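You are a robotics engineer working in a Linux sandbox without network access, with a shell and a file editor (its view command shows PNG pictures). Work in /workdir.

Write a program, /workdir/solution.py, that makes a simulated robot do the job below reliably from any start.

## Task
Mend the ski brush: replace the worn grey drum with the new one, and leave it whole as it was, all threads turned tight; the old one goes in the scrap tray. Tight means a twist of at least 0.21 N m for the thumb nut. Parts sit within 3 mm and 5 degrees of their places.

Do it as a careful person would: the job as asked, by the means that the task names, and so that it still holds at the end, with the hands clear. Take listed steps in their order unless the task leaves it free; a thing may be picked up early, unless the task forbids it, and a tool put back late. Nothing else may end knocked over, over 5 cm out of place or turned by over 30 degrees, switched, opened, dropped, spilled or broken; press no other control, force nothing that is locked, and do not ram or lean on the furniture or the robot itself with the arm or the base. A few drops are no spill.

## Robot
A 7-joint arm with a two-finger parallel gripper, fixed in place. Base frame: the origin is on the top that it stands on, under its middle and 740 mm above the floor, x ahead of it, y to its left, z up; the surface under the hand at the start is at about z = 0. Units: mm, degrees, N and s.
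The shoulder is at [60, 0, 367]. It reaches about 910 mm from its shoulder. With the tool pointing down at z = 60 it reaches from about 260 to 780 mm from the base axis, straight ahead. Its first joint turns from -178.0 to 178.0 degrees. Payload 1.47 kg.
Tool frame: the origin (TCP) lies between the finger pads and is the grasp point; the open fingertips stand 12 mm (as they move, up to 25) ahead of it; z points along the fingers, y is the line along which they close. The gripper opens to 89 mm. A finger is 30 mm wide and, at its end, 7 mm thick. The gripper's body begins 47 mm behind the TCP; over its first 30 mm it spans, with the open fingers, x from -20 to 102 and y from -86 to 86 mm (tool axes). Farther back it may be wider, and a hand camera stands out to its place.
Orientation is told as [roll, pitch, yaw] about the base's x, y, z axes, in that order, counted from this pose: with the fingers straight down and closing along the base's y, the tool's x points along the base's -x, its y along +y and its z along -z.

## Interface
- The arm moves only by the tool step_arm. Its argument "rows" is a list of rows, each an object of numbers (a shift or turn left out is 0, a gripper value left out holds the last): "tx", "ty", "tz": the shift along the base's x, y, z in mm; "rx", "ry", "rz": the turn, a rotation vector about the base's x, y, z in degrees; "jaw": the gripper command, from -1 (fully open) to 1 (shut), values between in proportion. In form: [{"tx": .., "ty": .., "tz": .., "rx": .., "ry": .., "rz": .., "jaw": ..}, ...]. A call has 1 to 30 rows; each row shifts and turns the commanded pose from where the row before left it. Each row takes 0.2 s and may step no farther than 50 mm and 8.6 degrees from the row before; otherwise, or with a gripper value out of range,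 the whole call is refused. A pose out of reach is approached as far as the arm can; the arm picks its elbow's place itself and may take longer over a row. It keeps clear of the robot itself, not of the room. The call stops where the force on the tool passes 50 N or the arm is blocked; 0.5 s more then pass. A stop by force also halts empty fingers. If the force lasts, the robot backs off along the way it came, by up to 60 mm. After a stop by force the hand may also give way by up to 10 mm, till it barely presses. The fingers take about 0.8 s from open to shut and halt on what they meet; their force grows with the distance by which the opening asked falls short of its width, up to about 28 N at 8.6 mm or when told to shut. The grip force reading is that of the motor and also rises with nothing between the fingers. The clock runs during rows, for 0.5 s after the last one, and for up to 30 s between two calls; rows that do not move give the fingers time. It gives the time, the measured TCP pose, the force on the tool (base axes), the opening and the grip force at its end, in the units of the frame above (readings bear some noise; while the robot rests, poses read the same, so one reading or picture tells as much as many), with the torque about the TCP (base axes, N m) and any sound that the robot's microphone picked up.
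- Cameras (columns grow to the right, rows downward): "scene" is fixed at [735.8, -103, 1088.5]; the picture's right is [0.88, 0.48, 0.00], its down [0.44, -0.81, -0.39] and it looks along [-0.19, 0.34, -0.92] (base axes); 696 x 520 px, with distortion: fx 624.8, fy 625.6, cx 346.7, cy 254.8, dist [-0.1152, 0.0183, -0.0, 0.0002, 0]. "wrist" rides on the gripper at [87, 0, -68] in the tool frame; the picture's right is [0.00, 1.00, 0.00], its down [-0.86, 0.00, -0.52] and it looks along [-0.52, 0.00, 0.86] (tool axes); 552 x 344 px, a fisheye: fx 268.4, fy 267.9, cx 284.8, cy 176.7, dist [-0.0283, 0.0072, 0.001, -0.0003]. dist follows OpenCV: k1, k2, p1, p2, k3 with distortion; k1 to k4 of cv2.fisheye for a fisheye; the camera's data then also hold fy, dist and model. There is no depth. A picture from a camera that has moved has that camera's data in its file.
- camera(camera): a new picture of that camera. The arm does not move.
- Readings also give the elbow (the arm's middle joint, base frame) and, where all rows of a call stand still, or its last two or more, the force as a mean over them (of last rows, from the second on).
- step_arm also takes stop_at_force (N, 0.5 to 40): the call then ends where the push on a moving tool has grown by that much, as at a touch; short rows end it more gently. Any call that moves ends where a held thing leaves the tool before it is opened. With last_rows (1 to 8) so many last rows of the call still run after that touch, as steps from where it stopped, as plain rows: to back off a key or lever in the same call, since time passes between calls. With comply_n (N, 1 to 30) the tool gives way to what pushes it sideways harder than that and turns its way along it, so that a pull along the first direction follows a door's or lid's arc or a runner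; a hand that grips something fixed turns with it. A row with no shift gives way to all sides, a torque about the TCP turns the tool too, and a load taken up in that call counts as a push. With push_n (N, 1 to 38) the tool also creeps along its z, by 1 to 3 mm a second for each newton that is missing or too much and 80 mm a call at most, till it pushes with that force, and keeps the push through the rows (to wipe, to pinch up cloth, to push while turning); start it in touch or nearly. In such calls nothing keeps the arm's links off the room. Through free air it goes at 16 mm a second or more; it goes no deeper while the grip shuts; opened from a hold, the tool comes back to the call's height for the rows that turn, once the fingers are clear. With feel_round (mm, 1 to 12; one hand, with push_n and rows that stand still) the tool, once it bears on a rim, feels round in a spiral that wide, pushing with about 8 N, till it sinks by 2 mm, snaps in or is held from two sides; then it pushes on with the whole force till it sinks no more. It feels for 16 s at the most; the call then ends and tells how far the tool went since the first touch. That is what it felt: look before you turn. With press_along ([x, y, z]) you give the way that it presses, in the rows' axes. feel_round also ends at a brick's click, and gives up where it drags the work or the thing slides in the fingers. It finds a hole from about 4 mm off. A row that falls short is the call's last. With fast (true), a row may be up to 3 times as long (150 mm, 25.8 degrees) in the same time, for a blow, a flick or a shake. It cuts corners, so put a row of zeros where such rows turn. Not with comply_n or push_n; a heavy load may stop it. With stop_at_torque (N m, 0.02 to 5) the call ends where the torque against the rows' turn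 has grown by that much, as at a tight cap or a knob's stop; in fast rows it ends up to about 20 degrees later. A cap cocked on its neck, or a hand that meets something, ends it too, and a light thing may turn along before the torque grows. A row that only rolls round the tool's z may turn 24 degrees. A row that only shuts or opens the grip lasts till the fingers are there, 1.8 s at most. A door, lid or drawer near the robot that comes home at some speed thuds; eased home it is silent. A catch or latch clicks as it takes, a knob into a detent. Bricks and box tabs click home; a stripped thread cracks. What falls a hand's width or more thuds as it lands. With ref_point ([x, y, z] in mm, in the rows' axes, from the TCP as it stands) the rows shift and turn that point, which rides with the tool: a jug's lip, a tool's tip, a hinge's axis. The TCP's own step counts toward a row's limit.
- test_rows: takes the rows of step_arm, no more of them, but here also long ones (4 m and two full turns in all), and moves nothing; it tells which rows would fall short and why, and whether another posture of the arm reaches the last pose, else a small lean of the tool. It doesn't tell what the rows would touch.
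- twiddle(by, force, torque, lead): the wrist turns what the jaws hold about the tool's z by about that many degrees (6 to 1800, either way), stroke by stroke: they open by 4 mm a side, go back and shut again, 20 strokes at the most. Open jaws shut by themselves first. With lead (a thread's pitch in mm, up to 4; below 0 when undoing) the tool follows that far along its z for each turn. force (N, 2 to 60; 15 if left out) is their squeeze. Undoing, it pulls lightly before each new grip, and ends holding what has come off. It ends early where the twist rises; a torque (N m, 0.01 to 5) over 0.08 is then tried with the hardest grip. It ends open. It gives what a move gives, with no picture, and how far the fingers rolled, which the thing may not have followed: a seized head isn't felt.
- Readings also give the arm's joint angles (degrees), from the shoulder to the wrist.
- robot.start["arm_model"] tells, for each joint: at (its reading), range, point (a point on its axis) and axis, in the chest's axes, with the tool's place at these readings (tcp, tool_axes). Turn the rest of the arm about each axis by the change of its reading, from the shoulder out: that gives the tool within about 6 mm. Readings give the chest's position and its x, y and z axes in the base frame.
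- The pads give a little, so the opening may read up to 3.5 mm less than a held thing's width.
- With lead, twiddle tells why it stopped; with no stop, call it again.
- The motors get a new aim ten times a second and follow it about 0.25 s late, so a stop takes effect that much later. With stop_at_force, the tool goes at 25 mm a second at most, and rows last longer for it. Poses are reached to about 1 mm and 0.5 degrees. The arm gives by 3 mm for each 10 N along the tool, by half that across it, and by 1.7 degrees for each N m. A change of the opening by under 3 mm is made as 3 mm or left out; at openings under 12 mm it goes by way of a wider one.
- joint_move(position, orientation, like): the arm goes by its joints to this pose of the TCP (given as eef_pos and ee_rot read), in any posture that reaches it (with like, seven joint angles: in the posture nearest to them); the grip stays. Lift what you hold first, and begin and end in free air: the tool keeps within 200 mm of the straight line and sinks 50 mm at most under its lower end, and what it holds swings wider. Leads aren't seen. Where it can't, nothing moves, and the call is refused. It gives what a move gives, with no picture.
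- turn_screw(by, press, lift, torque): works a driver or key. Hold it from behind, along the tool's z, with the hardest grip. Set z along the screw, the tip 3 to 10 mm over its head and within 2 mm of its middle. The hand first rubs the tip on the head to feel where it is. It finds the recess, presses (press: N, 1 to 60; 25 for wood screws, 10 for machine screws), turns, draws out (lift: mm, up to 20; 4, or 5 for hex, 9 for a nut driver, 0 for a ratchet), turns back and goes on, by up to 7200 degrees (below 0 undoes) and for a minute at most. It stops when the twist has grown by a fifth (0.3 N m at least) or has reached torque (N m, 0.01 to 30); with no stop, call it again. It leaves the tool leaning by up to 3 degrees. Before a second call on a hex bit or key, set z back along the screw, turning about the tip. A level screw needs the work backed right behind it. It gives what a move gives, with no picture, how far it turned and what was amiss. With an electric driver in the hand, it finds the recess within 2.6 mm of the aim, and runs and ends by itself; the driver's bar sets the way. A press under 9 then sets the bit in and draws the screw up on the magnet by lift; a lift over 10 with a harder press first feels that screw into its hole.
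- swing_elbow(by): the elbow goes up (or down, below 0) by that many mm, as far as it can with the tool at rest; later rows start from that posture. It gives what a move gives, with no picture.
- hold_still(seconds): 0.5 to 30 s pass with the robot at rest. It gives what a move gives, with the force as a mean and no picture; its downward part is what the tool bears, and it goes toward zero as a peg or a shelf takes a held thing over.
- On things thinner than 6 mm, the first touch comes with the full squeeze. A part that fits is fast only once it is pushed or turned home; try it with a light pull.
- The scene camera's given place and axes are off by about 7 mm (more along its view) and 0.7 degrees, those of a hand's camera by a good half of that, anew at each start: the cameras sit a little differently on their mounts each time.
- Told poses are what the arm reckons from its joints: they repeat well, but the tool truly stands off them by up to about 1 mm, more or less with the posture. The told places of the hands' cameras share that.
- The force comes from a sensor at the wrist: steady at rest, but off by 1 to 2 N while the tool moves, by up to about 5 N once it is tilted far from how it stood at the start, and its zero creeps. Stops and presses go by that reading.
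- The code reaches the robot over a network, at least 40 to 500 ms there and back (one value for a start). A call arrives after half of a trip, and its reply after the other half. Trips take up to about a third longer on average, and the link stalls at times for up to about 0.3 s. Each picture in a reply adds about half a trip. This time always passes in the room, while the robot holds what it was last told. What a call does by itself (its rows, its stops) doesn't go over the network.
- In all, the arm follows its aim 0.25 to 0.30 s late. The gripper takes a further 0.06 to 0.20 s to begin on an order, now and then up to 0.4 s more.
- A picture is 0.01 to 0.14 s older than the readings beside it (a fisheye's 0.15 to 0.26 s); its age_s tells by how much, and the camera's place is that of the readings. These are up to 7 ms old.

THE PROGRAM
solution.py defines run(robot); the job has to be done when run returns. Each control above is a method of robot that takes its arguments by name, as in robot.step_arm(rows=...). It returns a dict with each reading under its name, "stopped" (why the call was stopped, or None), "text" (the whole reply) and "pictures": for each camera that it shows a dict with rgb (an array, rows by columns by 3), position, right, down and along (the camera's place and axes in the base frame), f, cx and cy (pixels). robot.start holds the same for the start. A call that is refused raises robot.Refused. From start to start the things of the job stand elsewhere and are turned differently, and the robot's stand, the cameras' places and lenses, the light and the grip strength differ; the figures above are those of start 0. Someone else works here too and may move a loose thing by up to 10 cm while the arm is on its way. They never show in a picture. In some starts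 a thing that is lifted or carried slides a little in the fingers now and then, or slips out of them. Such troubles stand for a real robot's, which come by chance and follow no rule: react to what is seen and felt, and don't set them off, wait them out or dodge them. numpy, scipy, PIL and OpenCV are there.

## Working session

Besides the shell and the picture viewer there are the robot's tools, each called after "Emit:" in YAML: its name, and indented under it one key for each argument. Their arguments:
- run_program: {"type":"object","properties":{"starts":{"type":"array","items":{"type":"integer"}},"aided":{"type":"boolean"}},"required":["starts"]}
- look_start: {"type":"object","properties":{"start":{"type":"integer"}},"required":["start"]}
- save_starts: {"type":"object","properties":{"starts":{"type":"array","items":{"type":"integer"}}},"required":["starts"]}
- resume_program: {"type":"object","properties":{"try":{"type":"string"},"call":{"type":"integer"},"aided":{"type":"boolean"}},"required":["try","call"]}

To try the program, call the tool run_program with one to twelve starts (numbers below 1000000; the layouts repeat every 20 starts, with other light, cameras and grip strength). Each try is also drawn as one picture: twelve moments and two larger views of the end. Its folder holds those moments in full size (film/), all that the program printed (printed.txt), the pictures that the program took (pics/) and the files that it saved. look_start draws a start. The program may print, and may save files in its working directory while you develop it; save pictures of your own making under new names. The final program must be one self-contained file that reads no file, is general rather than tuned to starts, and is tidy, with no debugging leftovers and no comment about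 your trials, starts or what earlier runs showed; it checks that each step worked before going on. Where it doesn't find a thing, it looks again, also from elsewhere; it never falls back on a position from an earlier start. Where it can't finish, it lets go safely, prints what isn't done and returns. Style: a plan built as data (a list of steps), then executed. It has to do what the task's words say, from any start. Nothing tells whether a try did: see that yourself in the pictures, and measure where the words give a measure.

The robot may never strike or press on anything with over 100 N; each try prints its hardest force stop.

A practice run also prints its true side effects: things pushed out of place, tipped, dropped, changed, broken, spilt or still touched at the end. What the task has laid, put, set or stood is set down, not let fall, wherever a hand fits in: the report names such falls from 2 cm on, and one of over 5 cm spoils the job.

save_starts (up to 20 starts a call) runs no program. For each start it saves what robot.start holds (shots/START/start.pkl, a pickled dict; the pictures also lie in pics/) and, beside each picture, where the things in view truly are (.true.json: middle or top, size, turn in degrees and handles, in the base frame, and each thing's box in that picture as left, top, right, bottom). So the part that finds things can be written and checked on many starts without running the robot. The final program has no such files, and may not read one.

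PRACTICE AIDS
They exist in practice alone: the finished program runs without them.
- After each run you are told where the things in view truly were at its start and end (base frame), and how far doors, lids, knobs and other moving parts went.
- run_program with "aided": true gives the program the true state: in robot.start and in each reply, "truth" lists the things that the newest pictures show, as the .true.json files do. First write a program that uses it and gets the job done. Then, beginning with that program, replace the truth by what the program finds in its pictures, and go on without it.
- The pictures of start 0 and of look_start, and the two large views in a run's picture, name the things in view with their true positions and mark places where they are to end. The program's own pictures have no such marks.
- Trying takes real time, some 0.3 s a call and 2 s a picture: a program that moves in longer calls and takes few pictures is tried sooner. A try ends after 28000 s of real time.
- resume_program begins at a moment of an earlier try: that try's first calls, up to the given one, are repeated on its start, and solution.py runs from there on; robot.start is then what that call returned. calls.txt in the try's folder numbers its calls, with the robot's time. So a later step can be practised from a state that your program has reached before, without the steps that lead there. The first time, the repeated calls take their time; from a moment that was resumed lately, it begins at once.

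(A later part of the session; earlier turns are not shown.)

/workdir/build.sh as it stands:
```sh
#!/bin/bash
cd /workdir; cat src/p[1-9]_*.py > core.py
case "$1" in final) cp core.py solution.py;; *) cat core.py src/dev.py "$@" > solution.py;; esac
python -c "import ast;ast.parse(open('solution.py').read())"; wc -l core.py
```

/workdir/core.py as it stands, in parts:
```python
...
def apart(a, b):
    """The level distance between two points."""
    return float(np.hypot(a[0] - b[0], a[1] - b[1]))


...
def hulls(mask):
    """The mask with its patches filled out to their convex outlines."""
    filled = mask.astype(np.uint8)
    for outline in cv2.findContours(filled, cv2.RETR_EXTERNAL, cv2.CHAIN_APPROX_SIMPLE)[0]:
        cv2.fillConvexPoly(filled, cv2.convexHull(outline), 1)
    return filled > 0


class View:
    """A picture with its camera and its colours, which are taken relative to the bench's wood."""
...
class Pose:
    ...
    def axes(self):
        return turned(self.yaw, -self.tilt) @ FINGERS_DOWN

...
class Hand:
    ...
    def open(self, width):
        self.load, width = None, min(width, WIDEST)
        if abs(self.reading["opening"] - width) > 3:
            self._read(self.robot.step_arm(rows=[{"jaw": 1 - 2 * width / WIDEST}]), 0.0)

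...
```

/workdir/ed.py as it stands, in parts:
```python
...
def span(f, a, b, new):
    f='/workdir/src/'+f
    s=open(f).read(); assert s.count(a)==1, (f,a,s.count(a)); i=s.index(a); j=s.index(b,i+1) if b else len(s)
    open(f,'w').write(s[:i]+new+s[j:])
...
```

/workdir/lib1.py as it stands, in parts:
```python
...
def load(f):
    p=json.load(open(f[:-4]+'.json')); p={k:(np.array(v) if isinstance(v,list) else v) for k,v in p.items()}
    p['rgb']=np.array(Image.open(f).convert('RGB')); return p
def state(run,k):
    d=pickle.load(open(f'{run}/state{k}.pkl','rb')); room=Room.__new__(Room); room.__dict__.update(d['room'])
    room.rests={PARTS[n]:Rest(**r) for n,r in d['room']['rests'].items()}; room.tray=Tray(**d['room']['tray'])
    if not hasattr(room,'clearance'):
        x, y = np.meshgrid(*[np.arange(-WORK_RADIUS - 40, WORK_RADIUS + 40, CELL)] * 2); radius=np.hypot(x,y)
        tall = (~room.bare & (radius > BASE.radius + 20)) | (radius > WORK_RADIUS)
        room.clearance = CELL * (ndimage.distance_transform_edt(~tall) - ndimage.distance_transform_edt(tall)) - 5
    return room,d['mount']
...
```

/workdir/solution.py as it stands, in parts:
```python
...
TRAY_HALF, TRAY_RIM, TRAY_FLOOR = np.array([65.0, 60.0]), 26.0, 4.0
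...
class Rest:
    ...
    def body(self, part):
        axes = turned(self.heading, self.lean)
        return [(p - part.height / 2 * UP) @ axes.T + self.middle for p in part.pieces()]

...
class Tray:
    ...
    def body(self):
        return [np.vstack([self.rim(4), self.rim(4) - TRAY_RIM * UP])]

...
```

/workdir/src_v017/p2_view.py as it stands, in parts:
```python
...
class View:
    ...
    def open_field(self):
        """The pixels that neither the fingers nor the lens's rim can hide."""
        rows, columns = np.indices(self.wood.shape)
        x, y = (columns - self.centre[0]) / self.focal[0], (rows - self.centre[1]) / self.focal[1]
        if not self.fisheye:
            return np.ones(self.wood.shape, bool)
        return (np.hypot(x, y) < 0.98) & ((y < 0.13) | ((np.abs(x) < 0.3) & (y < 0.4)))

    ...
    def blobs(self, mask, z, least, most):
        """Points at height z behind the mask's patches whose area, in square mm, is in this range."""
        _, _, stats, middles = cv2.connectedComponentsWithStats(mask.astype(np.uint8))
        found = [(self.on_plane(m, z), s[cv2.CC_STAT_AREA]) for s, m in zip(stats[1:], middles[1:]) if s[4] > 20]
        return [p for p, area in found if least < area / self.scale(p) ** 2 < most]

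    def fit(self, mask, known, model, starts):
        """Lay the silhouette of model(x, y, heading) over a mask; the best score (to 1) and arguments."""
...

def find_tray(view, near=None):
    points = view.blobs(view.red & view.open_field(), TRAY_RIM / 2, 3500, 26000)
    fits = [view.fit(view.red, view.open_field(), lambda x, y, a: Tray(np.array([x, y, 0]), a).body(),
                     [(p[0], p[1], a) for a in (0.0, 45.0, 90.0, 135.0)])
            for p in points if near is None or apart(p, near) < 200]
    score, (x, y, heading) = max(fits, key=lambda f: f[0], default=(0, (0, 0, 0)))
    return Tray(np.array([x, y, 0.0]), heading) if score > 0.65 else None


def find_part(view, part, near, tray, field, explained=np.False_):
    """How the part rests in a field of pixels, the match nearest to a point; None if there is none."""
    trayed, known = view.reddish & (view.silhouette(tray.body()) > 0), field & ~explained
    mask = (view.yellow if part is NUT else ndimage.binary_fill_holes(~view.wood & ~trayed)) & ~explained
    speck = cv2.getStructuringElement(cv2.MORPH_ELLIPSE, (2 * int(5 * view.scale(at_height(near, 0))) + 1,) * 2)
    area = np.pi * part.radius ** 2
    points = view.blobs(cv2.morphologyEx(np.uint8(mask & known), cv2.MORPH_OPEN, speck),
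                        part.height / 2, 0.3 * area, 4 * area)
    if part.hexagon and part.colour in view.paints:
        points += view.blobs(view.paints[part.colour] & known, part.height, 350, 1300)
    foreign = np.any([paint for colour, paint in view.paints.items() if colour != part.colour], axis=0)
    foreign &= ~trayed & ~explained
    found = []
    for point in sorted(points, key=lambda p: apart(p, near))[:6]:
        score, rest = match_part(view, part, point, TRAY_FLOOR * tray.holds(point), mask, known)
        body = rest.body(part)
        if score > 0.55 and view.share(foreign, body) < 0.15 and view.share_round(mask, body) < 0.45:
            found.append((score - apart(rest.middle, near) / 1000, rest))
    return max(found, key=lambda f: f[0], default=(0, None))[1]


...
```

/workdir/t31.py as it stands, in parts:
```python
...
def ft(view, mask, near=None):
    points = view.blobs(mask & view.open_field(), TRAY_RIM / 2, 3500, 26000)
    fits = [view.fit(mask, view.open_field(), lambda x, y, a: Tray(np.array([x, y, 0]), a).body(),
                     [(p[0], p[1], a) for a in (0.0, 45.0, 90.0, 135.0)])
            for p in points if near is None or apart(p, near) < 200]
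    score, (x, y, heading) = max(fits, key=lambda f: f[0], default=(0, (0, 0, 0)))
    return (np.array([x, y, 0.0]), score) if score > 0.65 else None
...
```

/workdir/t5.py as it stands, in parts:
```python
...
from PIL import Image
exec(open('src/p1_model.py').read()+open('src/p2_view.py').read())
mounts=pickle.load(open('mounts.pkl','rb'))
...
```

View /workdir/v/a.png

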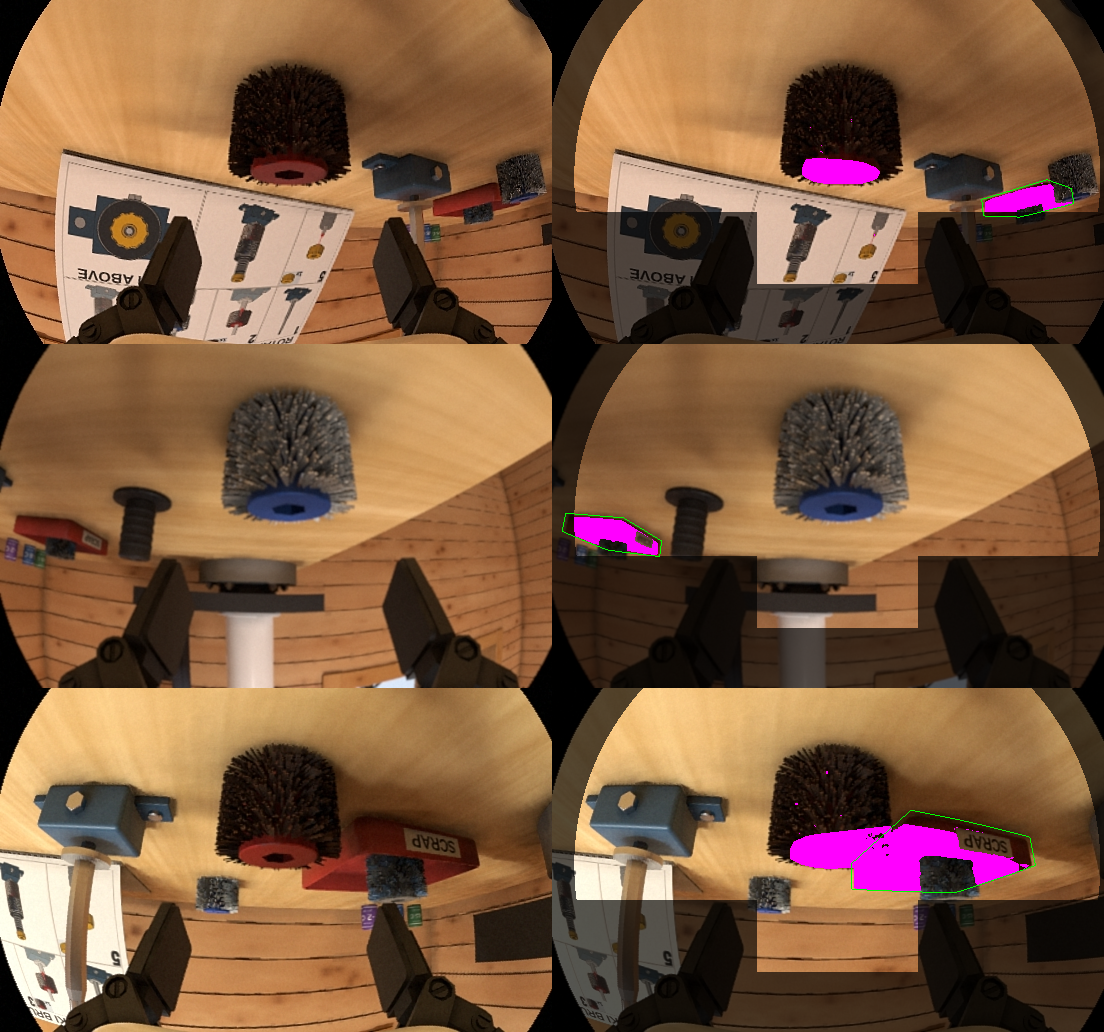

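```bash
cd /workdir && cat > t33.py <<'E'
from t31 import *
def one2(run):
    try: room,mount=state(run,10)
    except Exception: return []
    room1,_=state(run,1)
    out=[]
    for f in sorted(glob.glob(run+'/pics/*wrist.png')):
        if f.split('/')[-1].startswith('000'): continue
        v=View(load(f),mount)
        a=ft(v,v.red,room.tray.middle); b=ft(v,hulls(v.red)&v.reddish,room.tray.middle)
        e=lambda r: -1 if r is None else min(apart(r[0],room.tray.middle),apart(r[0],room1.tray.middle))
        if a or b: out.append((f,e(a),e(b),a[1] if a else 0,b[1] if b else 0,v.axes[2,2]))
    return out
if __name__=='__main__':
    with Pool(2) as p: res=sum(p.map(one2,sorted(glob.glob('runs/02[234]_start*'))),[])
    pickle.dump(res,open('t33.pkl','wb'))
    A=np.array([r[1:] for r in res])
    for th in (0.65,0.7,0.73,0.76,0.8):
        s=A[:,3]>th; print(th,s.sum(),'lost vs old',((A[:,0]>=0)&~s).sum(),np.percentile(A[s,1],[50,90,99,100]))
    for r in res:
        if r[2]>6: print(r)
E
time python t33.py
```

```text
0.65 392 lost vs old 0 [ 1.16  2.82  8.38 56.34]
0.7 385 lost vs old 0 [ 1.15  2.74  5.08 19.65]
0.73 377 lost vs old 0 [ 1.13  2.64  4.96 19.65]
0.76 341 lost vs old 23 [1.15 2.52 4.78 6.24]
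0.8 221 lost vs old 86 [1.15 2.11 4.82 6.24]
('runs/023_start47/pics/199_wrist.png', 7.0403680840202005, 6.241231818278276, np.float64(0.922269344329834), np.float64(0.9500414729118347), np.float64(-0.2860583530540923))
('runs/023_start53/pics/242_wrist.png', -1, 19.648204544170152, 0, np.float64(0.7522690892219543), np.float64(-0.2922259630786789))
('runs/023_start61/pics/282_wrist.png', -1, 13.105673544603164, 0, np.float64(0.6823830008506775), np.float64(-0.2907766101630454))
('runs/023_start72/pics/245_wrist.png', -1, 6.995037730737994, 0, np.float64(0.6628345847129822), np.float64(-0.8495942722879642))
('runs/024_start77/pics/252_wrist.png', -1, 56.34008748294799, 0, np.float64(0.6520168781280518), np.float64(-0.2813400622194107))
('runs/024_start81/pics/281_wrist.png', -1, 8.05459726351828, 0, np.float64(0.6865463256835938), np.float64(-0.28274544162314463))
('runs/024_start82/pics/331_wrist.png', -1, 8.318102378136746, 0, np.float64(0.6840468645095825), np.float64(-0.858914094819113))
('runs/024_start82/pics/365_wrist.png', -1, 6.972301308980179, 0, np.float64(0.687325656414032), np.float64(-0.8586279208274334))
('runs/024_start83/pics/233_wrist.png', -1, 9.057385378611185, 0, np.float64(0.708363950252533), np.float64(-0.856679097847177))
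real	1m42.515s
user	3m4.200s
sys	0m1.313s
```

```bash
cd /workdir && grep -n "others, part" src/p5_job.py && python - <<'E'
from ed import *
s=open('src/p2_view.py').read()
if 'hulls(view.red)' not in s:
    span(V,"def find_tray(view, near=None):","def find_part(",'''def find_tray(view, near=None):
    red = hulls(view.red) & view.reddish    # with the walls that lie in the shade
    points = view.blobs(red & view.open_field(), TRAY_RIM / 2, 3500, 26000)
    fits = [view.fit(red, view.open_field(), lambda x, y, a: Tray(np.array([x, y, 0]), a).body(),
                     [(p[0], p[1], a) for a in (0.0, 45.0, 90.0, 135.0)])
            for p in points if near is None or apart(p, near) < 200]
    score, (x, y, heading) = max(fits, key=lambda f: f[0], default=(0, (0, 0, 0)))
    return Tray(np.array([x, y, 0.0]), heading) if score > 0.7 else None


''')
E
./build.sh final; grep -n "def find_tray" -A10 solution.py; python -m pyflakes solution.py 2>&1 | head; awk 'length>120' solution.py | wc -l
```

```text
294:                or self.best(others, part, -15.0))
1262 core.py
373:def find_tray(view, near=None):
374-    red = hulls(view.red) & view.reddish    # with the walls that lie in the shade
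375-    points = view.blobs(red & view.open_field(), TRAY_RIM / 2, 3500, 26000)
376-    fits = [view.fit(red, view.open_field(), lambda x, y, a: Tray(np.array([x, y, 0]), a).body(),
377-                     [(p[0], p[1], a) for a in (0.0, 45.0, 90.0, 135.0)])
378-            for p in points if near is None or apart(p, near) < 200]
379-    score, (x, y, heading) = max(fits, key=lambda f: f[0], default=(0, (0, 0, 0)))
380-    return Tray(np.array([x, y, 0.0]), heading) if score > 0.7 else None
381-
382-
383-def find_part(view, part, near, tray, field, explained=np.False_):
python3.13: No module named pyflakes
0
```

```bash
cd /workdir && cat > t34.py <<'E'
from lib1 import *
from multiprocessing import Pool
def one(run):
    try: room,mount=state(run,1)
    except Exception: return []
    out=[]
    fs=sorted(glob.glob(run+'/pics/*.png'))
    for f in fs[:1]+fs[3:7]:
        v=View(load(f),mount if 'wrist' in f else np.zeros(6)); t=find_tray(v)
        out.append(-1 if t is None else round(apart(t.middle,room.tray.middle),1))
    return run,out
if __name__=='__main__':
    with Pool(2) as p:
        for r in p.map(one,sorted(glob.glob('runs/02[234]_start*'))): print(r)
E
time python t34.py
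python - <<'E'
import ast,re
s=open('/workdir/solution.py').read(); t=ast.parse(s)
names=set()
for n in ast.walk(t):
    if isinstance(n,(ast.FunctionDef,ast.ClassDef)): names.add(n.name)
    if isinstance(n,ast.Name) and isinstance(n.ctx,ast.Store): names.add(n.id)
    if isinstance(n,ast.Attribute) and isinstance(n.ctx,ast.Store): names.add(n.attr)
    if isinstance(n,(ast.Import,ast.ImportFrom)): names|={a.asname or a.name for a in n.names}
    if isinstance(n,ast.arg): names.add(n.arg)
print([n for n in names if len(re.findall(r'\b'+n+r'\b',s))<2])
E
```

```text
[]
('runs/023_start47', [-1, -1, 0.7, 1.2, 1.3])
('runs/023_start53', [19.3, -1, 1.4, 1.6, 0.3])
('runs/023_start54', [18.8, -1, 0.6, 1.4, 1.5])
('runs/023_start59', [7.6, -1, 0.9, 1.4, 1.2])
('runs/023_start61', [12.8, -1, 0.9, 1.3, 1.6])
('runs/023_start62', [-1, -1, 1.1, 0.7, 1.0])
('runs/023_start64', [15.9, -1, 0.4, 0.3, 0.3])
('runs/023_start66', [-1, -1, 1.0, 0.8, 0.7])
('runs/023_start69', [13.2, -1, 0.9, 1.1, 0.7])
('runs/023_start70', [22.6, -1, 1.2, 1.6, 1.2])
('runs/023_start71', [5.0, -1, 0.6, 1.3, 1.1])
('runs/023_start72', [12.6, -1, 0.9, 1.6, 1.7])
('runs/024_start73', [6.9, -1, 0.8, 1.0, 1.0])
('runs/024_start74', [-1, -1, 0.8, 1.2, 1.3])
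('runs/024_start75', [8.5, -1, 0.6, 0.9, 0.7])
('runs/024_start76', [-1, -1, 0.4, 1.5, 1.1])
('runs/024_start77', [15.7, -1, 0.5, 0.8, 0.7])
('runs/024_start78', [12.9, -1, 0.6, 0.6, 1.1])
('runs/024_start79', [17.4, -1, 1.0, 0.9, 0.1])
('runs/024_start80', [-1, -1, 0.7, 1.2, 1.4])
('runs/024_start81', [15.5, -1, 0.6, 1.3, 0.8])
('runs/024_start82', [12.6, -1, 0.6, 1.1, 0.2])
('runs/024_start83', [12.9, -1, 0.7, 1.3, 1.9])
('runs/024_start84', [6.2, -1, 0.5, 0.7, 0.5])
[]
real	0m4.972s
user	0m8.915s
sys	0m0.284s
```

Emit:
run_program:
  starts: [100,101,102,103,104,105,106,107,108,109,110,111]
  aided: false

```text
start 100: the program ran to its end; ended at 758 s after 391 calls; force stops 0; side effects: none; picture: runs/026_start100/film.png
truly, at the start (base frame, mm): new drum middle [637.0, 231.0, 21.0], turned 143.0 degrees; white nylon drum middle [430.0, 270.0, 103.0], turned 0.0 degrees; brush grip middle [430.0, 270.0, 150.0], turned 0.0 degrees; thumb nut middle [430.0, 270.0, 185.0], turned 0.0 degrees; worn grey drum middle [430.0, 270.0, 61.0], turned 0.0 degrees; roto scrap top [200.0, 310.0, 4.0], turned 0.0 degrees
truly, at the end (base frame, mm): new drum middle [430.0, 270.0, 61.0], turned 180.0 degrees; white nylon drum middle [430.0, 270.0, 103.0], turned 180.0 degrees; brush grip middle [430.0, 270.0, 150.0], turned 0.0 degrees; thumb nut middle [430.0, 270.0, 185.0], turned -61.0 degrees; worn grey drum middle [198.0, 311.0, 25.0], turned -10.0 degrees; roto scrap top [200.0, 310.0, 4.0], turned 0.0 degrees; scrap tray middle [200.0, 310.0, 13.0], turned 0.0 degrees
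screw the thumb nut on tight: the thumb nut is no longer where it was seen
The brush is mended and the worn drum is in the scrap tray.

start 101: the program ran to its end; ended at 636 s after 372 calls; force stops 0; side effects: none; picture: runs/026_start101/film.png
truly, at the start (base frame, mm): new drum middle [649.0, 279.0, 21.0], turned -140.0 degrees; white nylon drum middle [480.0, 270.0, 103.0], turned 0.0 degrees; brush grip middle [480.0, 270.0, 150.0], turned 0.0 degrees; thumb nut middle [480.0, 270.0, 185.0], turned 0.0 degrees; worn grey drum middle [480.0, 270.0, 61.0], turned 0.0 degrees; roto scrap top [250.0, 310.0, 4.0], turned 0.0 degrees
truly, at the end (base frame, mm): new drum middle [480.0, 270.0, 61.0], turned 180.0 degrees; white nylon drum middle [480.0, 270.0, 103.0], turned -180.0 degrees; brush grip middle [480.0, 270.0, 150.0], turned -24.0 degrees; thumb nut middle [480.0, 270.0, 185.0], turned 116.0 degrees; worn grey drum middle [251.0, 310.0, 25.0], turned 32.0 degrees; roto scrap top [250.0, 310.0, 4.0], turned 0.0 degrees; scrap tray middle [250.0, 310.0, 13.0], turned 0.0 degrees
The brush is mended and the worn drum is in the scrap tray.

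start 102: the program ran to its end; ended at 671 s after 368 calls; force stops 0; side effects: none; picture: runs/026_start102/film.png
truly, at the start (base frame, mm): new drum middle [606.0, 101.0, 21.0], turned -95.0 degrees; white nylon drum middle [480.0, 270.0, 103.0], turned 0.0 degrees; brush grip middle [480.0, 270.0, 150.0], turned 0.0 degrees; thumb nut middle [480.0, 270.0, 185.0], turned 0.0 degrees; worn grey drum middle [480.0, 270.0, 61.0], turned 0.0 degrees; roto scrap top [250.0, 310.0, 4.0], turned 0.0 degrees
truly, at the end (base frame, mm): new drum middle [480.0, 270.0, 61.0], turned 120.0 degrees; white nylon drum middle [480.0, 270.0, 103.0], turned 0.0 degrees; brush grip middle [480.0, 270.0, 150.0], turned 0.0 degrees; thumb nut middle [480.0, 270.0, 185.0], turned 136.0 degrees; worn grey drum middle [247.0, 309.0, 25.0], turned 6.0 degrees; roto scrap top [250.0, 310.0, 4.0], turned 0.0 degrees; scrap tray middle [250.0, 310.0, 13.0], turned 0.0 degrees
The brush is mended and the worn drum is in the scrap tray.

start 103: the program ran to its end; ended at 641 s after 373 calls; force stops 0; side effects: none; picture: runs/026_start103/film.png
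truly, at the start (base frame, mm): new drum middle [611.0, 233.0, 21.0], turned 139.0 degrees; white nylon drum middle [480.0, 120.0, 103.0], turned 0.0 degrees; brush grip middle [480.0, 120.0, 150.0], turned 0.0 degrees; thumb nut middle [480.0, 120.0, 185.0], turned 0.0 degrees; worn grey drum middle [480.0, 120.0, 61.0], turned 0.0 degrees; roto scrap top [250.0, 160.0, 4.0], turned 0.0 degrees
truly, at the end (base frame, mm): new drum middle [480.0, 120.0, 61.0], turned 120.0 degrees; white nylon drum middle [480.0, 120.0, 103.0], turned -60.0 degrees; brush grip middle [480.0, 120.0, 150.0], turned -11.0 degrees; thumb nut middle [480.0, 120.0, 185.0], turned 137.0 degrees; worn grey drum middle [247.0, 162.0, 25.0], turned 26.0 degrees; roto scrap top [250.0, 160.0, 4.0], turned 0.0 degrees; scrap tray middle [250.0, 160.0, 13.0], turned 0.0 degrees
The brush is mended and the worn drum is in the scrap tray.

start 104: the program ran to its end; ended at 664 s after 369 calls; force stops 0; side effects: none; picture: runs/026_start104/film.png
truly, at the start (base frame, mm): new drum middle [283.0, 172.0, 21.0], turned -175.0 degrees; white nylon drum middle [380.0, 270.0, 103.0], turned 0.0 degrees; brush grip middle [380.0, 270.0, 150.0], turned 0.0 degrees; thumb nut middle [380.0, 270.0, 185.0], turned 0.0 degrees; worn grey drum middle [380.0, 270.0, 61.0], turned 0.0 degrees; roto scrap top [150.0, 310.0, 4.0], turned 0.0 degrees
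truly, at the end (base frame, mm): new drum middle [380.0, 270.0, 61.0], turned 180.0 degrees; white nylon drum middle [380.0, 270.0, 103.0], turned 0.0 degrees; brush grip middle [380.0, 270.0, 150.0], turned -11.0 degrees; thumb nut middle [380.0, 270.0, 185.0], turned -40.0 degrees; worn grey drum middle [148.0, 307.0, 25.0], turned 34.0 degrees; roto scrap top [150.0, 310.0, 4.0], turned 0.0 degrees; scrap tray middle [150.0, 310.0, 13.0], turned 0.0 degrees
The brush is mended and the worn drum is in the scrap tray.

start 105: the program ran to its end; ended at 714 s after 375 calls; force stops 0; side effects: none; picture: runs/026_start105/film.png
truly, at the start (base frame, mm): new drum middle [510.0, -263.0, 21.0], turned 107.0 degrees; white nylon drum middle [460.0, -148.0, 103.0], turned -45.0 degrees; brush grip middle [460.0, -148.0, 150.0], turned -45.0 degrees; thumb nut middle [460.0, -148.0, 185.0], turned -45.0 degrees; worn grey drum middle [460.0, -148.0, 61.0], turned -45.0 degrees; roto scrap top [325.0, 42.0, 4.0], turned -45.0 degrees
truly, at the end (base frame, mm): new drum middle [460.0, -148.0, 61.0], turned 15.0 degrees; white nylon drum middle [460.0, -149.0, 103.0], turned -45.0 degrees; brush grip middle [460.0, -149.0, 150.0], turned -85.0 degrees; thumb nut middle [460.0, -148.0, 185.0], turned 84.0 degrees; worn grey drum middle [325.0, 45.0, 25.0], turned -64.0 degrees; roto scrap top [325.0, 42.0, 4.0], turned -45.0 degrees; scrap tray middle [325.0, 42.0, 13.0], turned -45.0 degrees
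The brush is mended and the worn drum is in the scrap tray.

start 106: the program ran to its end; ended at 717 s after 369 calls; force stops 0; side effects: none; picture: runs/026_start106/film.png
truly, at the start (base frame, mm): new drum middle [499.0, 123.0, 21.0], turned -99.0 degrees; white nylon drum middle [380.0, 270.0, 103.0], turned 0.0 degrees; brush grip middle [380.0, 270.0, 150.0], turned 0.0 degrees; thumb nut middle [380.0, 270.0, 185.0], turned 0.0 degrees; worn grey drum middle [380.0, 270.0, 61.0], turned 0.0 degrees; roto scrap top [150.0, 310.0, 4.0], turned 0.0 degrees; scrap tray middle [150.0, 310.0, 13.0], turned 0.0 degrees
truly, at the end (base frame, mm): new drum middle [380.0, 270.0, 61.0], turned -120.0 degrees; white nylon drum middle [380.0, 270.0, 103.0], turned -60.0 degrees; brush grip middle [380.0, 270.0, 150.0], turned -22.0 degrees; thumb nut middle [380.0, 270.0, 185.0], turned 2.0 degrees; worn grey drum middle [150.0, 312.0, 25.0], turned 24.0 degrees; roto scrap top [150.0, 310.0, 4.0], turned 0.0 degrees; scrap tray middle [150.0, 310.0, 13.0], turned 0.0 degrees
The brush is mended and the worn drum is in the scrap tray.

start 107: the program ran to its end; ended at 750 s after 428 calls; force stops 0; side effects: none; picture: runs/026_start107/film.png
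truly, at the start (base frame, mm): new drum middle [533.0, 136.0, 21.0], turned -95.0 degrees; white nylon drum middle [430.0, 120.0, 103.0], turned 0.0 degrees; brush grip middle [430.0, 120.0, 150.0], turned 0.0 degrees; thumb nut middle [430.0, 120.0, 185.0], turned 0.0 degrees; worn grey drum middle [430.0, 120.0, 61.0], turned 0.0 degrees; roto scrap top [200.0, 160.0, 4.0], turned 0.0 degrees
truly, at the end (base frame, mm): new drum middle [430.0, 120.0, 61.0], turned -120.0 degrees; white nylon drum middle [430.0, 120.0, 103.0], turned 180.0 degrees; brush grip middle [430.0, 120.0, 150.0], turned 0.0 degrees; thumb nut middle [430.0, 120.0, 185.0], turned 85.0 degrees; worn grey drum middle [197.0, 161.0, 25.0], turned 174.0 degrees; roto scrap top [200.0, 160.0, 4.0], turned 0.0 degrees; scrap tray middle [200.0, 160.0, 13.0], turned 0.0 degrees
put on the new drum: the new drum does not go down the shaft
The brush is mended and the worn drum is in the scrap tray.

start 108: the program ran to its end; ended at 638 s after 380 calls; force stops 0; side effects: none; picture: runs/026_start108/film.png
truly, at the start (base frame, mm): new drum middle [623.0, -299.0, 21.0], turned -169.0 degrees; white nylon drum middle [424.0, -113.0, 103.0], turned -45.0 degrees; brush grip middle [424.0, -113.0, 150.0], turned -45.0 degrees; thumb nut middle [424.0, -113.0, 185.0], turned -45.0 degrees; worn grey drum middle [424.0, -113.0, 61.0], turned -45.0 degrees; roto scrap top [290.0, 78.0, 4.0], turned -45.0 degrees; leaflet middle [617.0, -28.0, 133.0], turned -37.0 degrees
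truly, at the end (base frame, mm): new drum middle [424.0, -113.0, 61.0], turned -165.0 degrees; white nylon drum middle [424.0, -113.0, 103.0], turned -45.0 degrees; brush grip middle [425.0, -112.0, 150.0], turned 125.0 degrees; thumb nut middle [424.0, -113.0, 185.0], turned 162.0 degrees; worn grey drum middle [290.0, 80.0, 25.0], turned -16.0 degrees; roto scrap top [290.0, 78.0, 4.0], turned -45.0 degrees; scrap tray middle [290.0, 78.0, 13.0], turned -45.0 degrees; leaflet middle [617.0, -28.0, 133.0], turned -37.0 degrees
unscrew the thumb nut: the thumb nut slipped out of the fingers
The brush is mended and the worn drum is in the scrap tray.

start 109: the program ran to its end; ended at 666 s after 373 calls; force stops 0; side effects: none; picture: runs/026_start109/film.png
truly, at the start (base frame, mm): new drum middle [567.0, 86.0, 21.0], turned -170.0 degrees; white nylon drum middle [480.0, 170.0, 103.0], turned 0.0 degrees; brush grip middle [480.0, 170.0, 150.0], turned 0.0 degrees; thumb nut middle [480.0, 170.0, 185.0], turned 0.0 degrees; worn grey drum middle [480.0, 170.0, 61.0], turned 0.0 degrees; roto scrap top [250.0, 210.0, 4.0], turned 0.0 degrees
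truly, at the end (base frame, mm): new drum middle [480.0, 170.0, 61.0], turned -120.0 degrees; white nylon drum middle [480.0, 170.0, 103.0], turned 120.0 degrees; brush grip middle [480.0, 171.0, 150.0], turned 0.0 degrees; thumb nut middle [480.0, 170.0, 185.0], turned 145.0 degrees; worn grey drum middle [247.0, 211.0, 25.0], turned 26.0 degrees; roto scrap top [250.0, 210.0, 4.0], turned 0.0 degrees; scrap tray middle [250.0, 210.0, 13.0], turned 0.0 degrees
The brush is mended and the worn drum is in the scrap tray.

start 110: the program ran to its end; ended at 621 s after 378 calls; force stops 0; side effects: none; picture: runs/026_start110/film.png
truly, at the start (base frame, mm): new drum middle [398.0, 326.0, 21.0], turned -126.0 degrees; white nylon drum middle [430.0, 220.0, 103.0], turned 0.0 degrees; brush grip middle [430.0, 220.0, 150.0], turned 0.0 degrees; thumb nut middle [430.0, 220.0, 185.0], turned 0.0 degrees; worn grey drum middle [430.0, 220.0, 61.0], turned 0.0 degrees; roto scrap top [200.0, 260.0, 4.0], turned 0.0 degrees
truly, at the end (base frame, mm): new drum middle [430.0, 220.0, 61.0], turned -120.0 degrees; white nylon drum middle [430.0, 220.0, 103.0], turned 0.0 degrees; brush grip middle [430.0, 220.0, 150.0], turned -50.0 degrees; thumb nut middle [430.0, 220.0, 185.0], turned -64.0 degrees; worn grey drum middle [197.0, 261.0, 25.0], turned -29.0 degrees; roto scrap top [200.0, 260.0, 4.0], turned 0.0 degrees; scrap tray middle [200.0, 260.0, 13.0], turned 0.0 degrees
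The brush is mended and the worn drum is in the scrap tray.

start 111: the program ran to its end; ended at 722 s after 394 calls; force stops 0; side effects: none; picture: runs/026_start111/film.png
truly, at the start (base frame, mm): new drum middle [517.0, 118.0, 21.0], turned -113.0 degrees; white nylon drum middle [380.0, 270.0, 103.0], turned 0.0 degrees; brush grip middle [380.0, 270.0, 150.0], turned 0.0 degrees; thumb nut middle [380.0, 270.0, 185.0], turned 0.0 degrees; worn grey drum middle [380.0, 270.0, 61.0], turned 0.0 degrees; roto scrap top [150.0, 310.0, 4.0], turned 0.0 degrees; scrap tray middle [150.0, 310.0, 13.0], turned 0.0 degrees
truly, at the end (base frame, mm): new drum middle [380.0, 270.0, 61.0], turned -120.0 degrees; white nylon drum middle [380.0, 270.0, 103.0], turned 60.0 degrees; brush grip middle [380.0, 270.0, 150.0], turned 0.0 degrees; thumb nut middle [380.0, 270.0, 185.0], turned 141.0 degrees; worn grey drum middle [148.0, 308.0, 25.0], turned -16.0 degrees; roto scrap top [150.0, 310.0, 4.0], turned 0.0 degrees; scrap tray middle [150.0, 310.0, 13.0], turned 0.0 degrees
put on the white drum: the white drum is no longer where it was seen
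The brush is mended and the worn drum is in the scrap tray.
```

View /workdir/runs/026_start107/film.png

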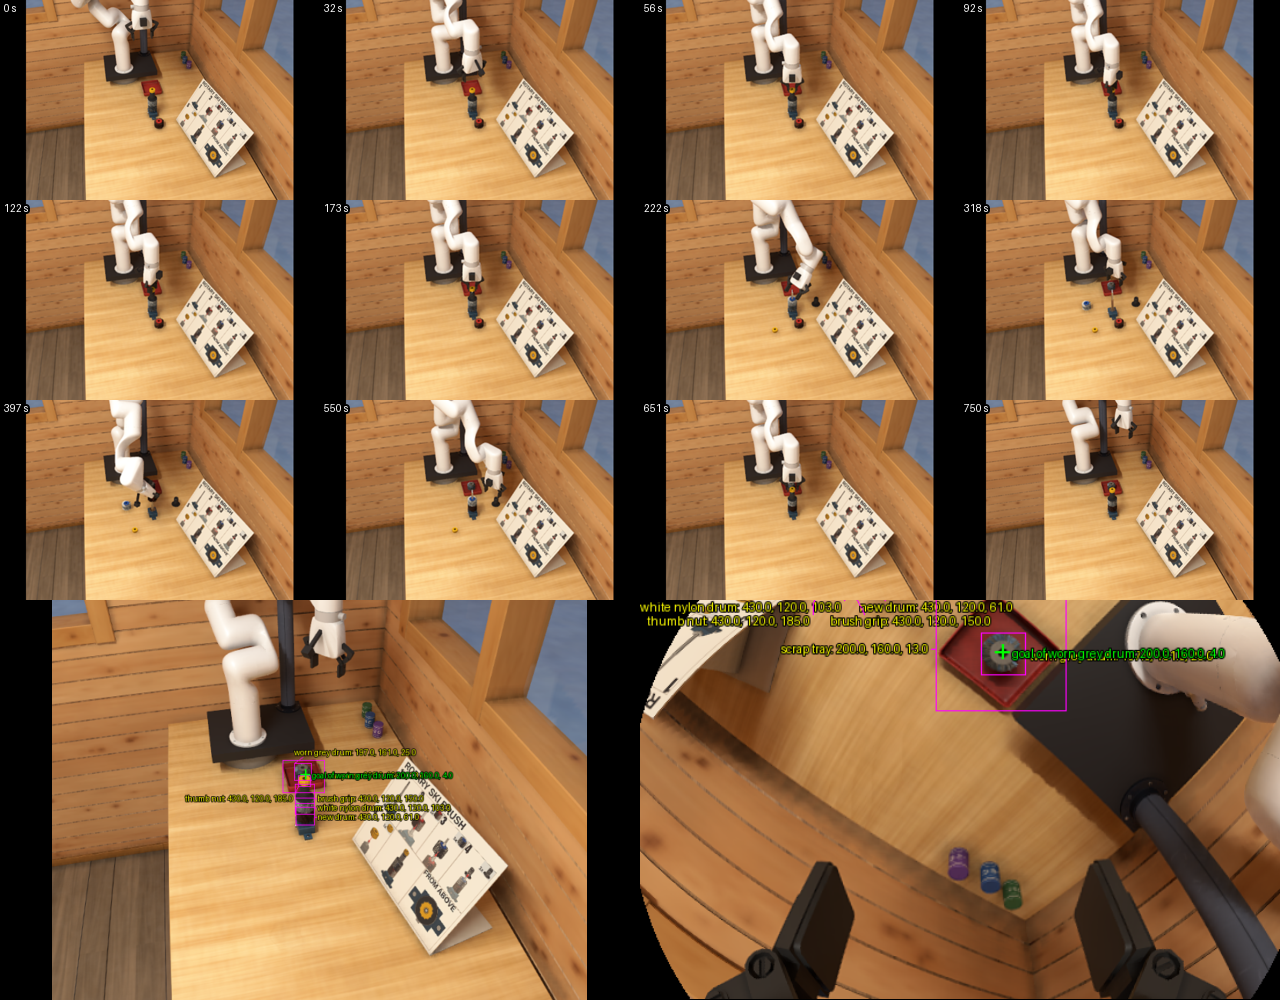

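```bash
cd /workdir; ls runs/026_start107; sed -n '1,5p' runs/026_start107/calls.txt | cut -c1-300; sed -n '225,300p' runs/026_start107/calls.txt | cut -c1-220
```

```text
calls.txt
film
film.png
pics
printed.txt
solution.py
1 1.7 s joint_move
2 2.9 s hold_still
3 3.1 s camera
4 4.3 s step_arm
5 5.5 s hold_still
225 390.0 s step_arm
226 391.6 s step_arm
227 392.5 s step_arm
228 394.4 s step_arm
229 395.8 s step_arm
230 397.4 s step_arm
231 398.3 s step_arm
232 400.4 s step_arm
233 401.7 s step_arm
234 403.4 s step_arm
235 406.9 s step_arm
236 407.5 s test_rows
237 407.7 s test_rows
238 411.5 s step_arm
239 413.9 s step_arm
240 415.3 s step_arm
241 416.3 s step_arm
242 417.6 s step_arm
243 418.5 s step_arm
244 418.8 s test_rows
245 419.1 s test_rows
246 421.5 s step_arm
247 422.7 s hold_still
248 423.0 s camera
249 423.6 s test_rows
250 423.8 s test_rows
251 430.1 s step_arm
252 431.4 s hold_still
253 431.6 s camera
254 432.2 s test_rows
255 433.6 s step_arm
256 433.9 s test_rows
257 440.9 s step_arm
258 442.1 s step_arm
259 443.4 s hold_still
260 443.6 s camera
261 446.5 s step_arm
262 448.2 s step_arm
263 449.6 s step_arm
264 449.8 s test_rows
265 450.1 s test_rows
266 453.5 s step_arm
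267 454.8 s step_arm
268 461.6 s step_arm
269 464.1 s step_arm
270 467.9 s step_arm
271 472.0 s step_arm
272 473.1 s step_arm
273 474.5 s step_arm
274 475.6 s step_arm
275 477.1 s step_arm
276 477.4 s test_rows
277 477.6 s test_rows
278 482.1 s step_arm
279 483.3 s hold_still
280 483.6 s camera
281 484.1 s test_rows
282 484.4 s test_rows
283 490.4 s step_arm
284 491.6 s hold_still
285 491.8 s camera
286 492.4 s test_rows
287 493.8 s step_arm
288 494.1 s test_rows
289 500.9 s step_arm
290 502.0 s step_arm
291 503.2 s hold_still
292 503.4 s camera
293 506.3 s step_arm
294 508.5 s step_arm
295 509.9 s step_arm
296 510.1 s test_rows
297 510.3 s test_rows
298 513.9 s step_arm
299 515.2 s step_arm
300 522.1 s step_arm
```

```bash
cd /workdir && cp solution.py final_v026.py && rm -rf src_v026 && cp -r src src_v026 && ./build.sh && cat > t35.py <<'E'
from lib1 import *
fs=sorted(glob.glob('runs/026_start107/pics/*.png')); print([f.split('/')[-1] for f in fs])
E
python t35.py; sed -n '195,226p' runs/026_start107/calls.txt | tr '\n' ';'
```

```text
1262 core.py
['000_scene.png', '000_wrist.png', '003_wrist.png', '007_wrist.png', '011_wrist.png', '014_wrist.png', '018_wrist.png', '022_wrist.png', '026_wrist.png', '030_wrist.png', '033_wrist.png', '037_wrist.png', '178_wrist.png', '184_wrist.png', '200_wrist.png', '213_wrist.png', '219_wrist.png', '221_wrist.png', '227_wrist.png', '234_wrist.png', '240_wrist.png', '289_wrist.png', '294_wrist.png', '302_wrist.png', '323_wrist.png', '329_wrist.png', '336_wrist.png', '356_wrist.png', '361_wrist.png', '368_wrist.png', '384_wrist.png', '390_wrist.png', '397_wrist.png', '470_wrist.png', '475_wrist.png', '477_wrist.png']
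195 337.9 s step_arm;196 339.2 s hold_still;197 339.4 s camera;198 340.1 s test_rows;199 341.6 s step_arm;200 341.8 s test_rows;201 346.4 s step_arm;202 347.6 s hold_still;203 347.9 s camera;204 350.7 s step_arm;205 352.4 s step_arm;206 353.7 s step_arm;207 354.0 s test_rows;208 354.2 s test_rows;209 357.6 s step_arm;210 358.9 s step_arm;211 360.7 s step_arm;212 372.9 s step_arm;213 374.0 s step_arm;214 375.6 s step_arm;215 376.5 s step_arm;216 377.6 s step_arm;217 379.3 s step_arm;218 380.9 s step_arm;219 381.8 s step_arm;220 383.2 s step_arm;221 384.4 s step_arm;222 386.1 s step_arm;223 387.1 s step_arm;224 388.8 s step_arm;225 390.0 s step_arm;226 391.6 s step_arm;
```

Emit:
run_program:
  starts: [107]
  aided: true

```text
start 107: the program ran to its end; ended at 656 s after 374 calls; force stops 0; side effects: none; picture: runs/027_start107/film.png
truly, at the start (base frame, mm): new drum middle [533.0, 136.0, 21.0], turned -95.0 degrees; white nylon drum middle [430.0, 120.0, 103.0], turned 0.0 degrees; brush grip middle [430.0, 120.0, 150.0], turned 0.0 degrees; thumb nut middle [430.0, 120.0, 185.0], turned 0.0 degrees; worn grey drum middle [430.0, 120.0, 61.0], turned 0.0 degrees; roto scrap top [200.0, 160.0, 4.0], turned 0.0 degrees
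truly, at the end (base frame, mm): new drum middle [430.0, 120.0, 61.0], turned 60.0 degrees; white nylon drum middle [430.0, 120.0, 103.0], turned 0.0 degrees; brush grip middle [431.0, 120.0, 150.0], turned 2.0 degrees; thumb nut middle [430.0, 120.0, 185.0], turned -84.0 degrees; worn grey drum middle [196.0, 158.0, 25.0], turned -8.0 degrees; roto scrap top [200.0, 160.0, 4.0], turned 0.0 degrees; scrap tray middle [200.0, 160.0, 13.0], turned 0.0 degrees
The brush is mended and the worn drum is in the scrap tray.
t 655.5 calls 374 pics 31 cpu 13
```

```bash
cd /workdir && cat > solution.py <<'E'
from PIL import Image
def run(robot):
    s=robot.start
    print(s['text'][:900])
    r=robot.camera(camera='wrist')
    for t in r.get('truth') or []:
        if 'drum' in t['name']: print(t['name'],t['centre'],t.get('yaw'),t.get('tilt'))
    r=robot.camera(camera='scene')
    for t in r.get('truth') or []:
        if 'drum' in t['name']: print(t['name'],t['centre'],t.get('yaw'),t.get('tilt'))
E
grep -n "put_on  new" -A60 runs/027_start107/log.txt | sed -n 1,62p | grep -v hold_ | cut -c1-200
```

```text
228: > put_on  new drum
229-   > find  new drum
230-     > examine  new drum [533.5 136.3  21. ]
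231-       # 188 step_ {'n': 14} t 317.6 [548.0, 93.0, 190.0] [-0.1, -0.2, -71.3] F [-1.0, 0.6, 0.2] Mz -0.02 op 88.4 J [20, 16, -9, 121, 3, 43, -100] 
232-       # 189 step_ {'stop_at_force': 10.0, 'n': 13} t 320.9 [548.1, 93.8, 130.2] [0.0, -0.3, -71.2] F [-0.2, 0.3, -0.1] Mz -0.03 op 88.4 J [18, 23, -8, 122, 5, 34, -101] 
234-       # 191 camera wrist pic 17 new[533.0, 136.0, 21.0]y-95.0t0 white[378.0, 282.0, 21.0]y24.0t0 grip[345.0, -27.0, 26.0]y-20.0t0 nut[544.0, -5.0, 9.0]y-156.0t0 old[196.0, 158.0, 25.0]y-8.0t0
235-       < spot Rest([533.3 136.   21. ] l0 h0 c-5.1)
236-       # 194 step_ {'n': 29} t 329.7 [518.9, 178.6, 193.3] [0.1, 0.1, 108.6] F [-0.1, 0.2, -0.4] Mz -0.03 op 88.4 J [51, 17, -31, 122, 13, 44, 84] 
237-       # 195 step_ {'stop_at_force': 10.0, 'n': 1} t 330.7 [518.8, 178.9, 191.1] [0.1, 0.0, 108.7] F [0.0, 0.5, -0.2] Mz -0.03 op 88.4 J [51, 18, -31, 122, 13, 44, 83] 
239-       # 197 camera wrist pic 18 new[533.0, 136.0, 21.0]y-95.0t0 white[378.0, 282.0, 21.0]y24.0t0 grip[345.0, -27.0, 26.0]y-20.0t0 nut[544.0, -5.0, 9.0]y-156.0t0 old[196.0, 158.0, 25.0]y-8.0t0
240-       < spot Rest([533.2 135.6  21. ] l0 h0 c-5.7)
241-     < examine Rest([533.2 135.8  21. ] l0 h0 c-5.4)
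242-   < find Rest([533.2 135.8  21. ] l0 h0 c-5.4)
243-   > grasp  new drum Rest([533.2 135.8  21. ] l0 h0 c-5.4) Pose([533.2 135.8  33. ] d160 t42)
244-     # 199 step_ {'n': 1} t 334.3 [518.9, 179.0, 191.3] [0.1, 0.0, 108.7] F [0.1, 0.4, -0.3] Mz -0.03 op 85.5 J [51, 18, -31, 122, 13, 44, 83] 
245-     # 201 step_ {'n': 18} t 338.9 [533.3, 136.2, 82.2] [-0.1, -41.9, 176.3] F [-0.4, 0.9, -0.2] Mz 0.09 op 85.5 J [16, 60, -8, 70, 16, 93, 8] 
247-     # 203 camera wrist pic 19 new[533.0, 136.0, 21.0]y-95.0t0 white[378.0, 282.0, 21.0]y24.0t0 grip[345.0, -27.0, 26.0]y-20.0t0 nut[544.0, -5.0, 9.0]y-156.0t0 old[196.0, 158.0, 25.0]y-8.0t0
248-     # 204 step_ {'stop_at_force': 6.0, 'n': 10} t 343.2 [533.5, 136.2, 33.2] [-0.1, -41.9, 176.3] F [-0.4, 0.3, -0.2] Mz 0.05 op 85.5 J [16, 66, -8, 67, 16, 89, 7] 
249-     # 205 step_ {'n': 2} t 344.9 [533.5, 136.2, 33.4] [0.0, -41.9, 176.2] F [-0.5, 0.4, -0.1] Mz 0.05 op 54.9 J [16, 66, -8, 67, 16, 89, 8] 
250-   > carry_to_shaft  new drum 40.0 [151.8 211.8 271.8 331.8 391.8 451.8]
251-     > lift  new drum
252-       # 206 step_ {'stop_at_force': 12.0, 'n': 3} t 346.3 [532.7, 135.4, 48.8] [0.0, -41.9, 176.3] F [-0.2, 0.4, -1.0] Mz 0.06 op 54.9 J [17, 64, -10, 68, 18, 90, 7] 
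253-     < at_shaft Pose([429.9 120.1  73. ] d314 t42)
254-     # 209 step_ {'n': 27} t 353.1 [429.8, 119.7, 267.0] [0.2, -42.0, -28.4] F [0.4, 0.0, -1.0] Mz -0.04 op 54.9 J [35, -20, -4, 156, -66, 41, -69] 
255-     # 210 step_ {'stop_at_force': 10.0, 'n': 3} t 354.4 [429.8, 120.3, 254.8] [0.1, -42.0, -28.3] F [0.1, 0.5, -0.6] Mz -0.06 op 54.9 J [35, -18, -4, 156, -68, 40, -66] 
256-   > lower  new drum 40.0
257-     # 211 step_ {'stop_at_force': 10.0, 'n': 30} t 361.1 [430.3, 120.2, 106.6] [0.0, -42.0, -28.3] F [-0.7, 0.1, -0.8] Mz -0.04 op 54.9 J [32, 13, -2, 150, -102, 35, -25] 
258-     # 212 step_ {'stop_at_force': 10.0, 'n': 8} t 363.6 [430.2, 120.2, 73.6] [0.1, -42.0, -28.3] F [-0.4, 0.4, 0.3] Mz -0.04 op 54.9 J [32, 21, -2, 147, -108, 36, -18] stopped in row 8: the force
259-   < lower 40.6
260-   > centre 
261-     # 213 step_ {'stop_at_torque': 0.12, 'n': 20} t 366.1 [429.7, 120.0, 73.6] [0.1, -42.1, -20.8] F [0.3, 0.7, -0.2] Mz -0.14 op 54.9 J [31, 20, -2, 148, -119, 35, -15] stopped in row 10: the to
262-     # 214 step_ {'stop_at_torque': 0.12, 'n': 25} t 370.3 [429.8, 120.1, 73.6] [0.1, -42.1, -35.8] F [1.0, -1.2, -1.9] Mz 0.11 op 54.9 J [32, 22, -1, 145, -97, 38, -20] stopped in row 18: the tor
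263-     # 215 step_ {'n': 1} t 371.2 [429.7, 120.2, 73.6] [0.1, -42.1, -28.3] F [0.0, 0.2, -0.8] Mz -0.03 op 54.9 J [32, 21, -1, 147, -108, 36, -18] 
264-   > release  new drum Rest([429.9 120.1  61. ] l0.0 h0 cNone)
265-     # 216 step_ {'n': 1} t 372.5 [429.6, 119.6, 73.3] [0.1, -42.1, -28.4] F [-0.1, 0.3, -0.5] Mz -0.03 op 78.5 J [32, 21, -1, 147, -108, 36, -18] 
266-     # 217 step_ {'n': 2} t 373.6 [429.9, 119.8, 121.3] [0.0, -42.0, -28.3] F [0.4, 0.1, -0.6] Mz -0.05 op 78.5 J [31, 10, -2, 151, -99, 35, -29] 
267- STEP 6 after call 217
268- > put_on  white drum
269-   > find  white drum
270-     > unwind 
271-       # 218 step_ {'n': 9} t 376.2 [429.5, 120.5, 399.8] [0.1, -42.0, -28.3] F [-0.3, 0.2, -0.4] Mz -0.02 op 78.5 J [39, -34, -3, 146, -48, 57, -92] 
272-       # 219 joint {'position': [429.88798828811883, 120.12427453983332, 400.0], 'orientation': [0.0, 0.0, -162.0083534309053], 'like': [17.991646569094712, 0, 0, 115, 0, 70, 0.0]} t 378.9 [430.0,
273-     > examine  white drum [377.6 281.8  21. ]
274-       # 220 step_ {'n': 1} t 380.0 [429.9, 120.3, 399.8] [0.1, -0.2, -162.1] F [0.0, -0.1, -0.6] Mz -0.03 op 88.4 J [18, -17, 0, 122, 0, 75, 0] 
275-       # 223 step_ {'n': 12} t 383.6 [334.8, 296.4, 129.6] [0.3, -0.2, 161.7] F [-0.8, 0.2, -0.6] Mz -0.02 op 88.9 J [28, 11, 18, 142, -7, 28, 70] 
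277-       # 225 camera wrist pic 20 new[430.0, 120.0, 61.0]y60.0t0 white[378.0, 282.0, 21.0]y24.0t0 grip[345.0, -27.0, 26.0]y-20.0t0 nut[544.0, -5.0, 9.0]y-156.0t0 old[196.0, 158.0, 25.0]y-8.0t0
278-       < spot Rest([377.8 281.7  21. ] l0 h0 c-6.0)
279-       # 228 step_ {'n': 26} t 391.9 [421.0, 267.3, 129.9] [0.1, 0.0, -18.6] F [-0.3, -0.1, -0.3] Mz -0.02 op 88.4 J [-6, 22, 42, 132, -27, 34, -106] 
281-       # 230 camera wrist pic 21 new[430.0, 120.0, 61.0]y60.0t0 white[378.0, 282.0, 21.0]y24.0t0 grip[345.0, -27.0, 26.0]y-20.0t0 nut[544.0, -5.0, 9.0]y-156.0t0 old[196.0, 158.0, 25.0]y-8.0t0
282-       < spot Rest([377.6 281.9  21. ] l0 h0 c-5.5)
283-     < examine Rest([377.7 281.8  21. ] l0 h0 c-5.8)
284-   < find Rest([377.7 281.8  21. ] l0 h0 c-5.8)
285-   > grasp  white drum Rest([377.7 281.8  21. ] l0 h0 c-5.8) Pose([377.7 281.8  33. ] d280 t42)
286-     # 232 step_ {'n': 1} t 395.4 [421.2, 267.6, 129.7] [0.1, 0.0, -18.5] F [-0.3, 0.2, -0.2] Mz -0.02 op 84.8 J [-6, 22, 41, 132, -27, 34, -106] 
287-     # 234 step_ {'n': 9} t 398.3 [377.7, 282.0, 81.8] [-0.1, -42.1, -38.6] F [0.0, 0.0, -0.3] Mz -0.01 op 84.8 J [44, 30, 15, 129, -68, 55, -27] 
```

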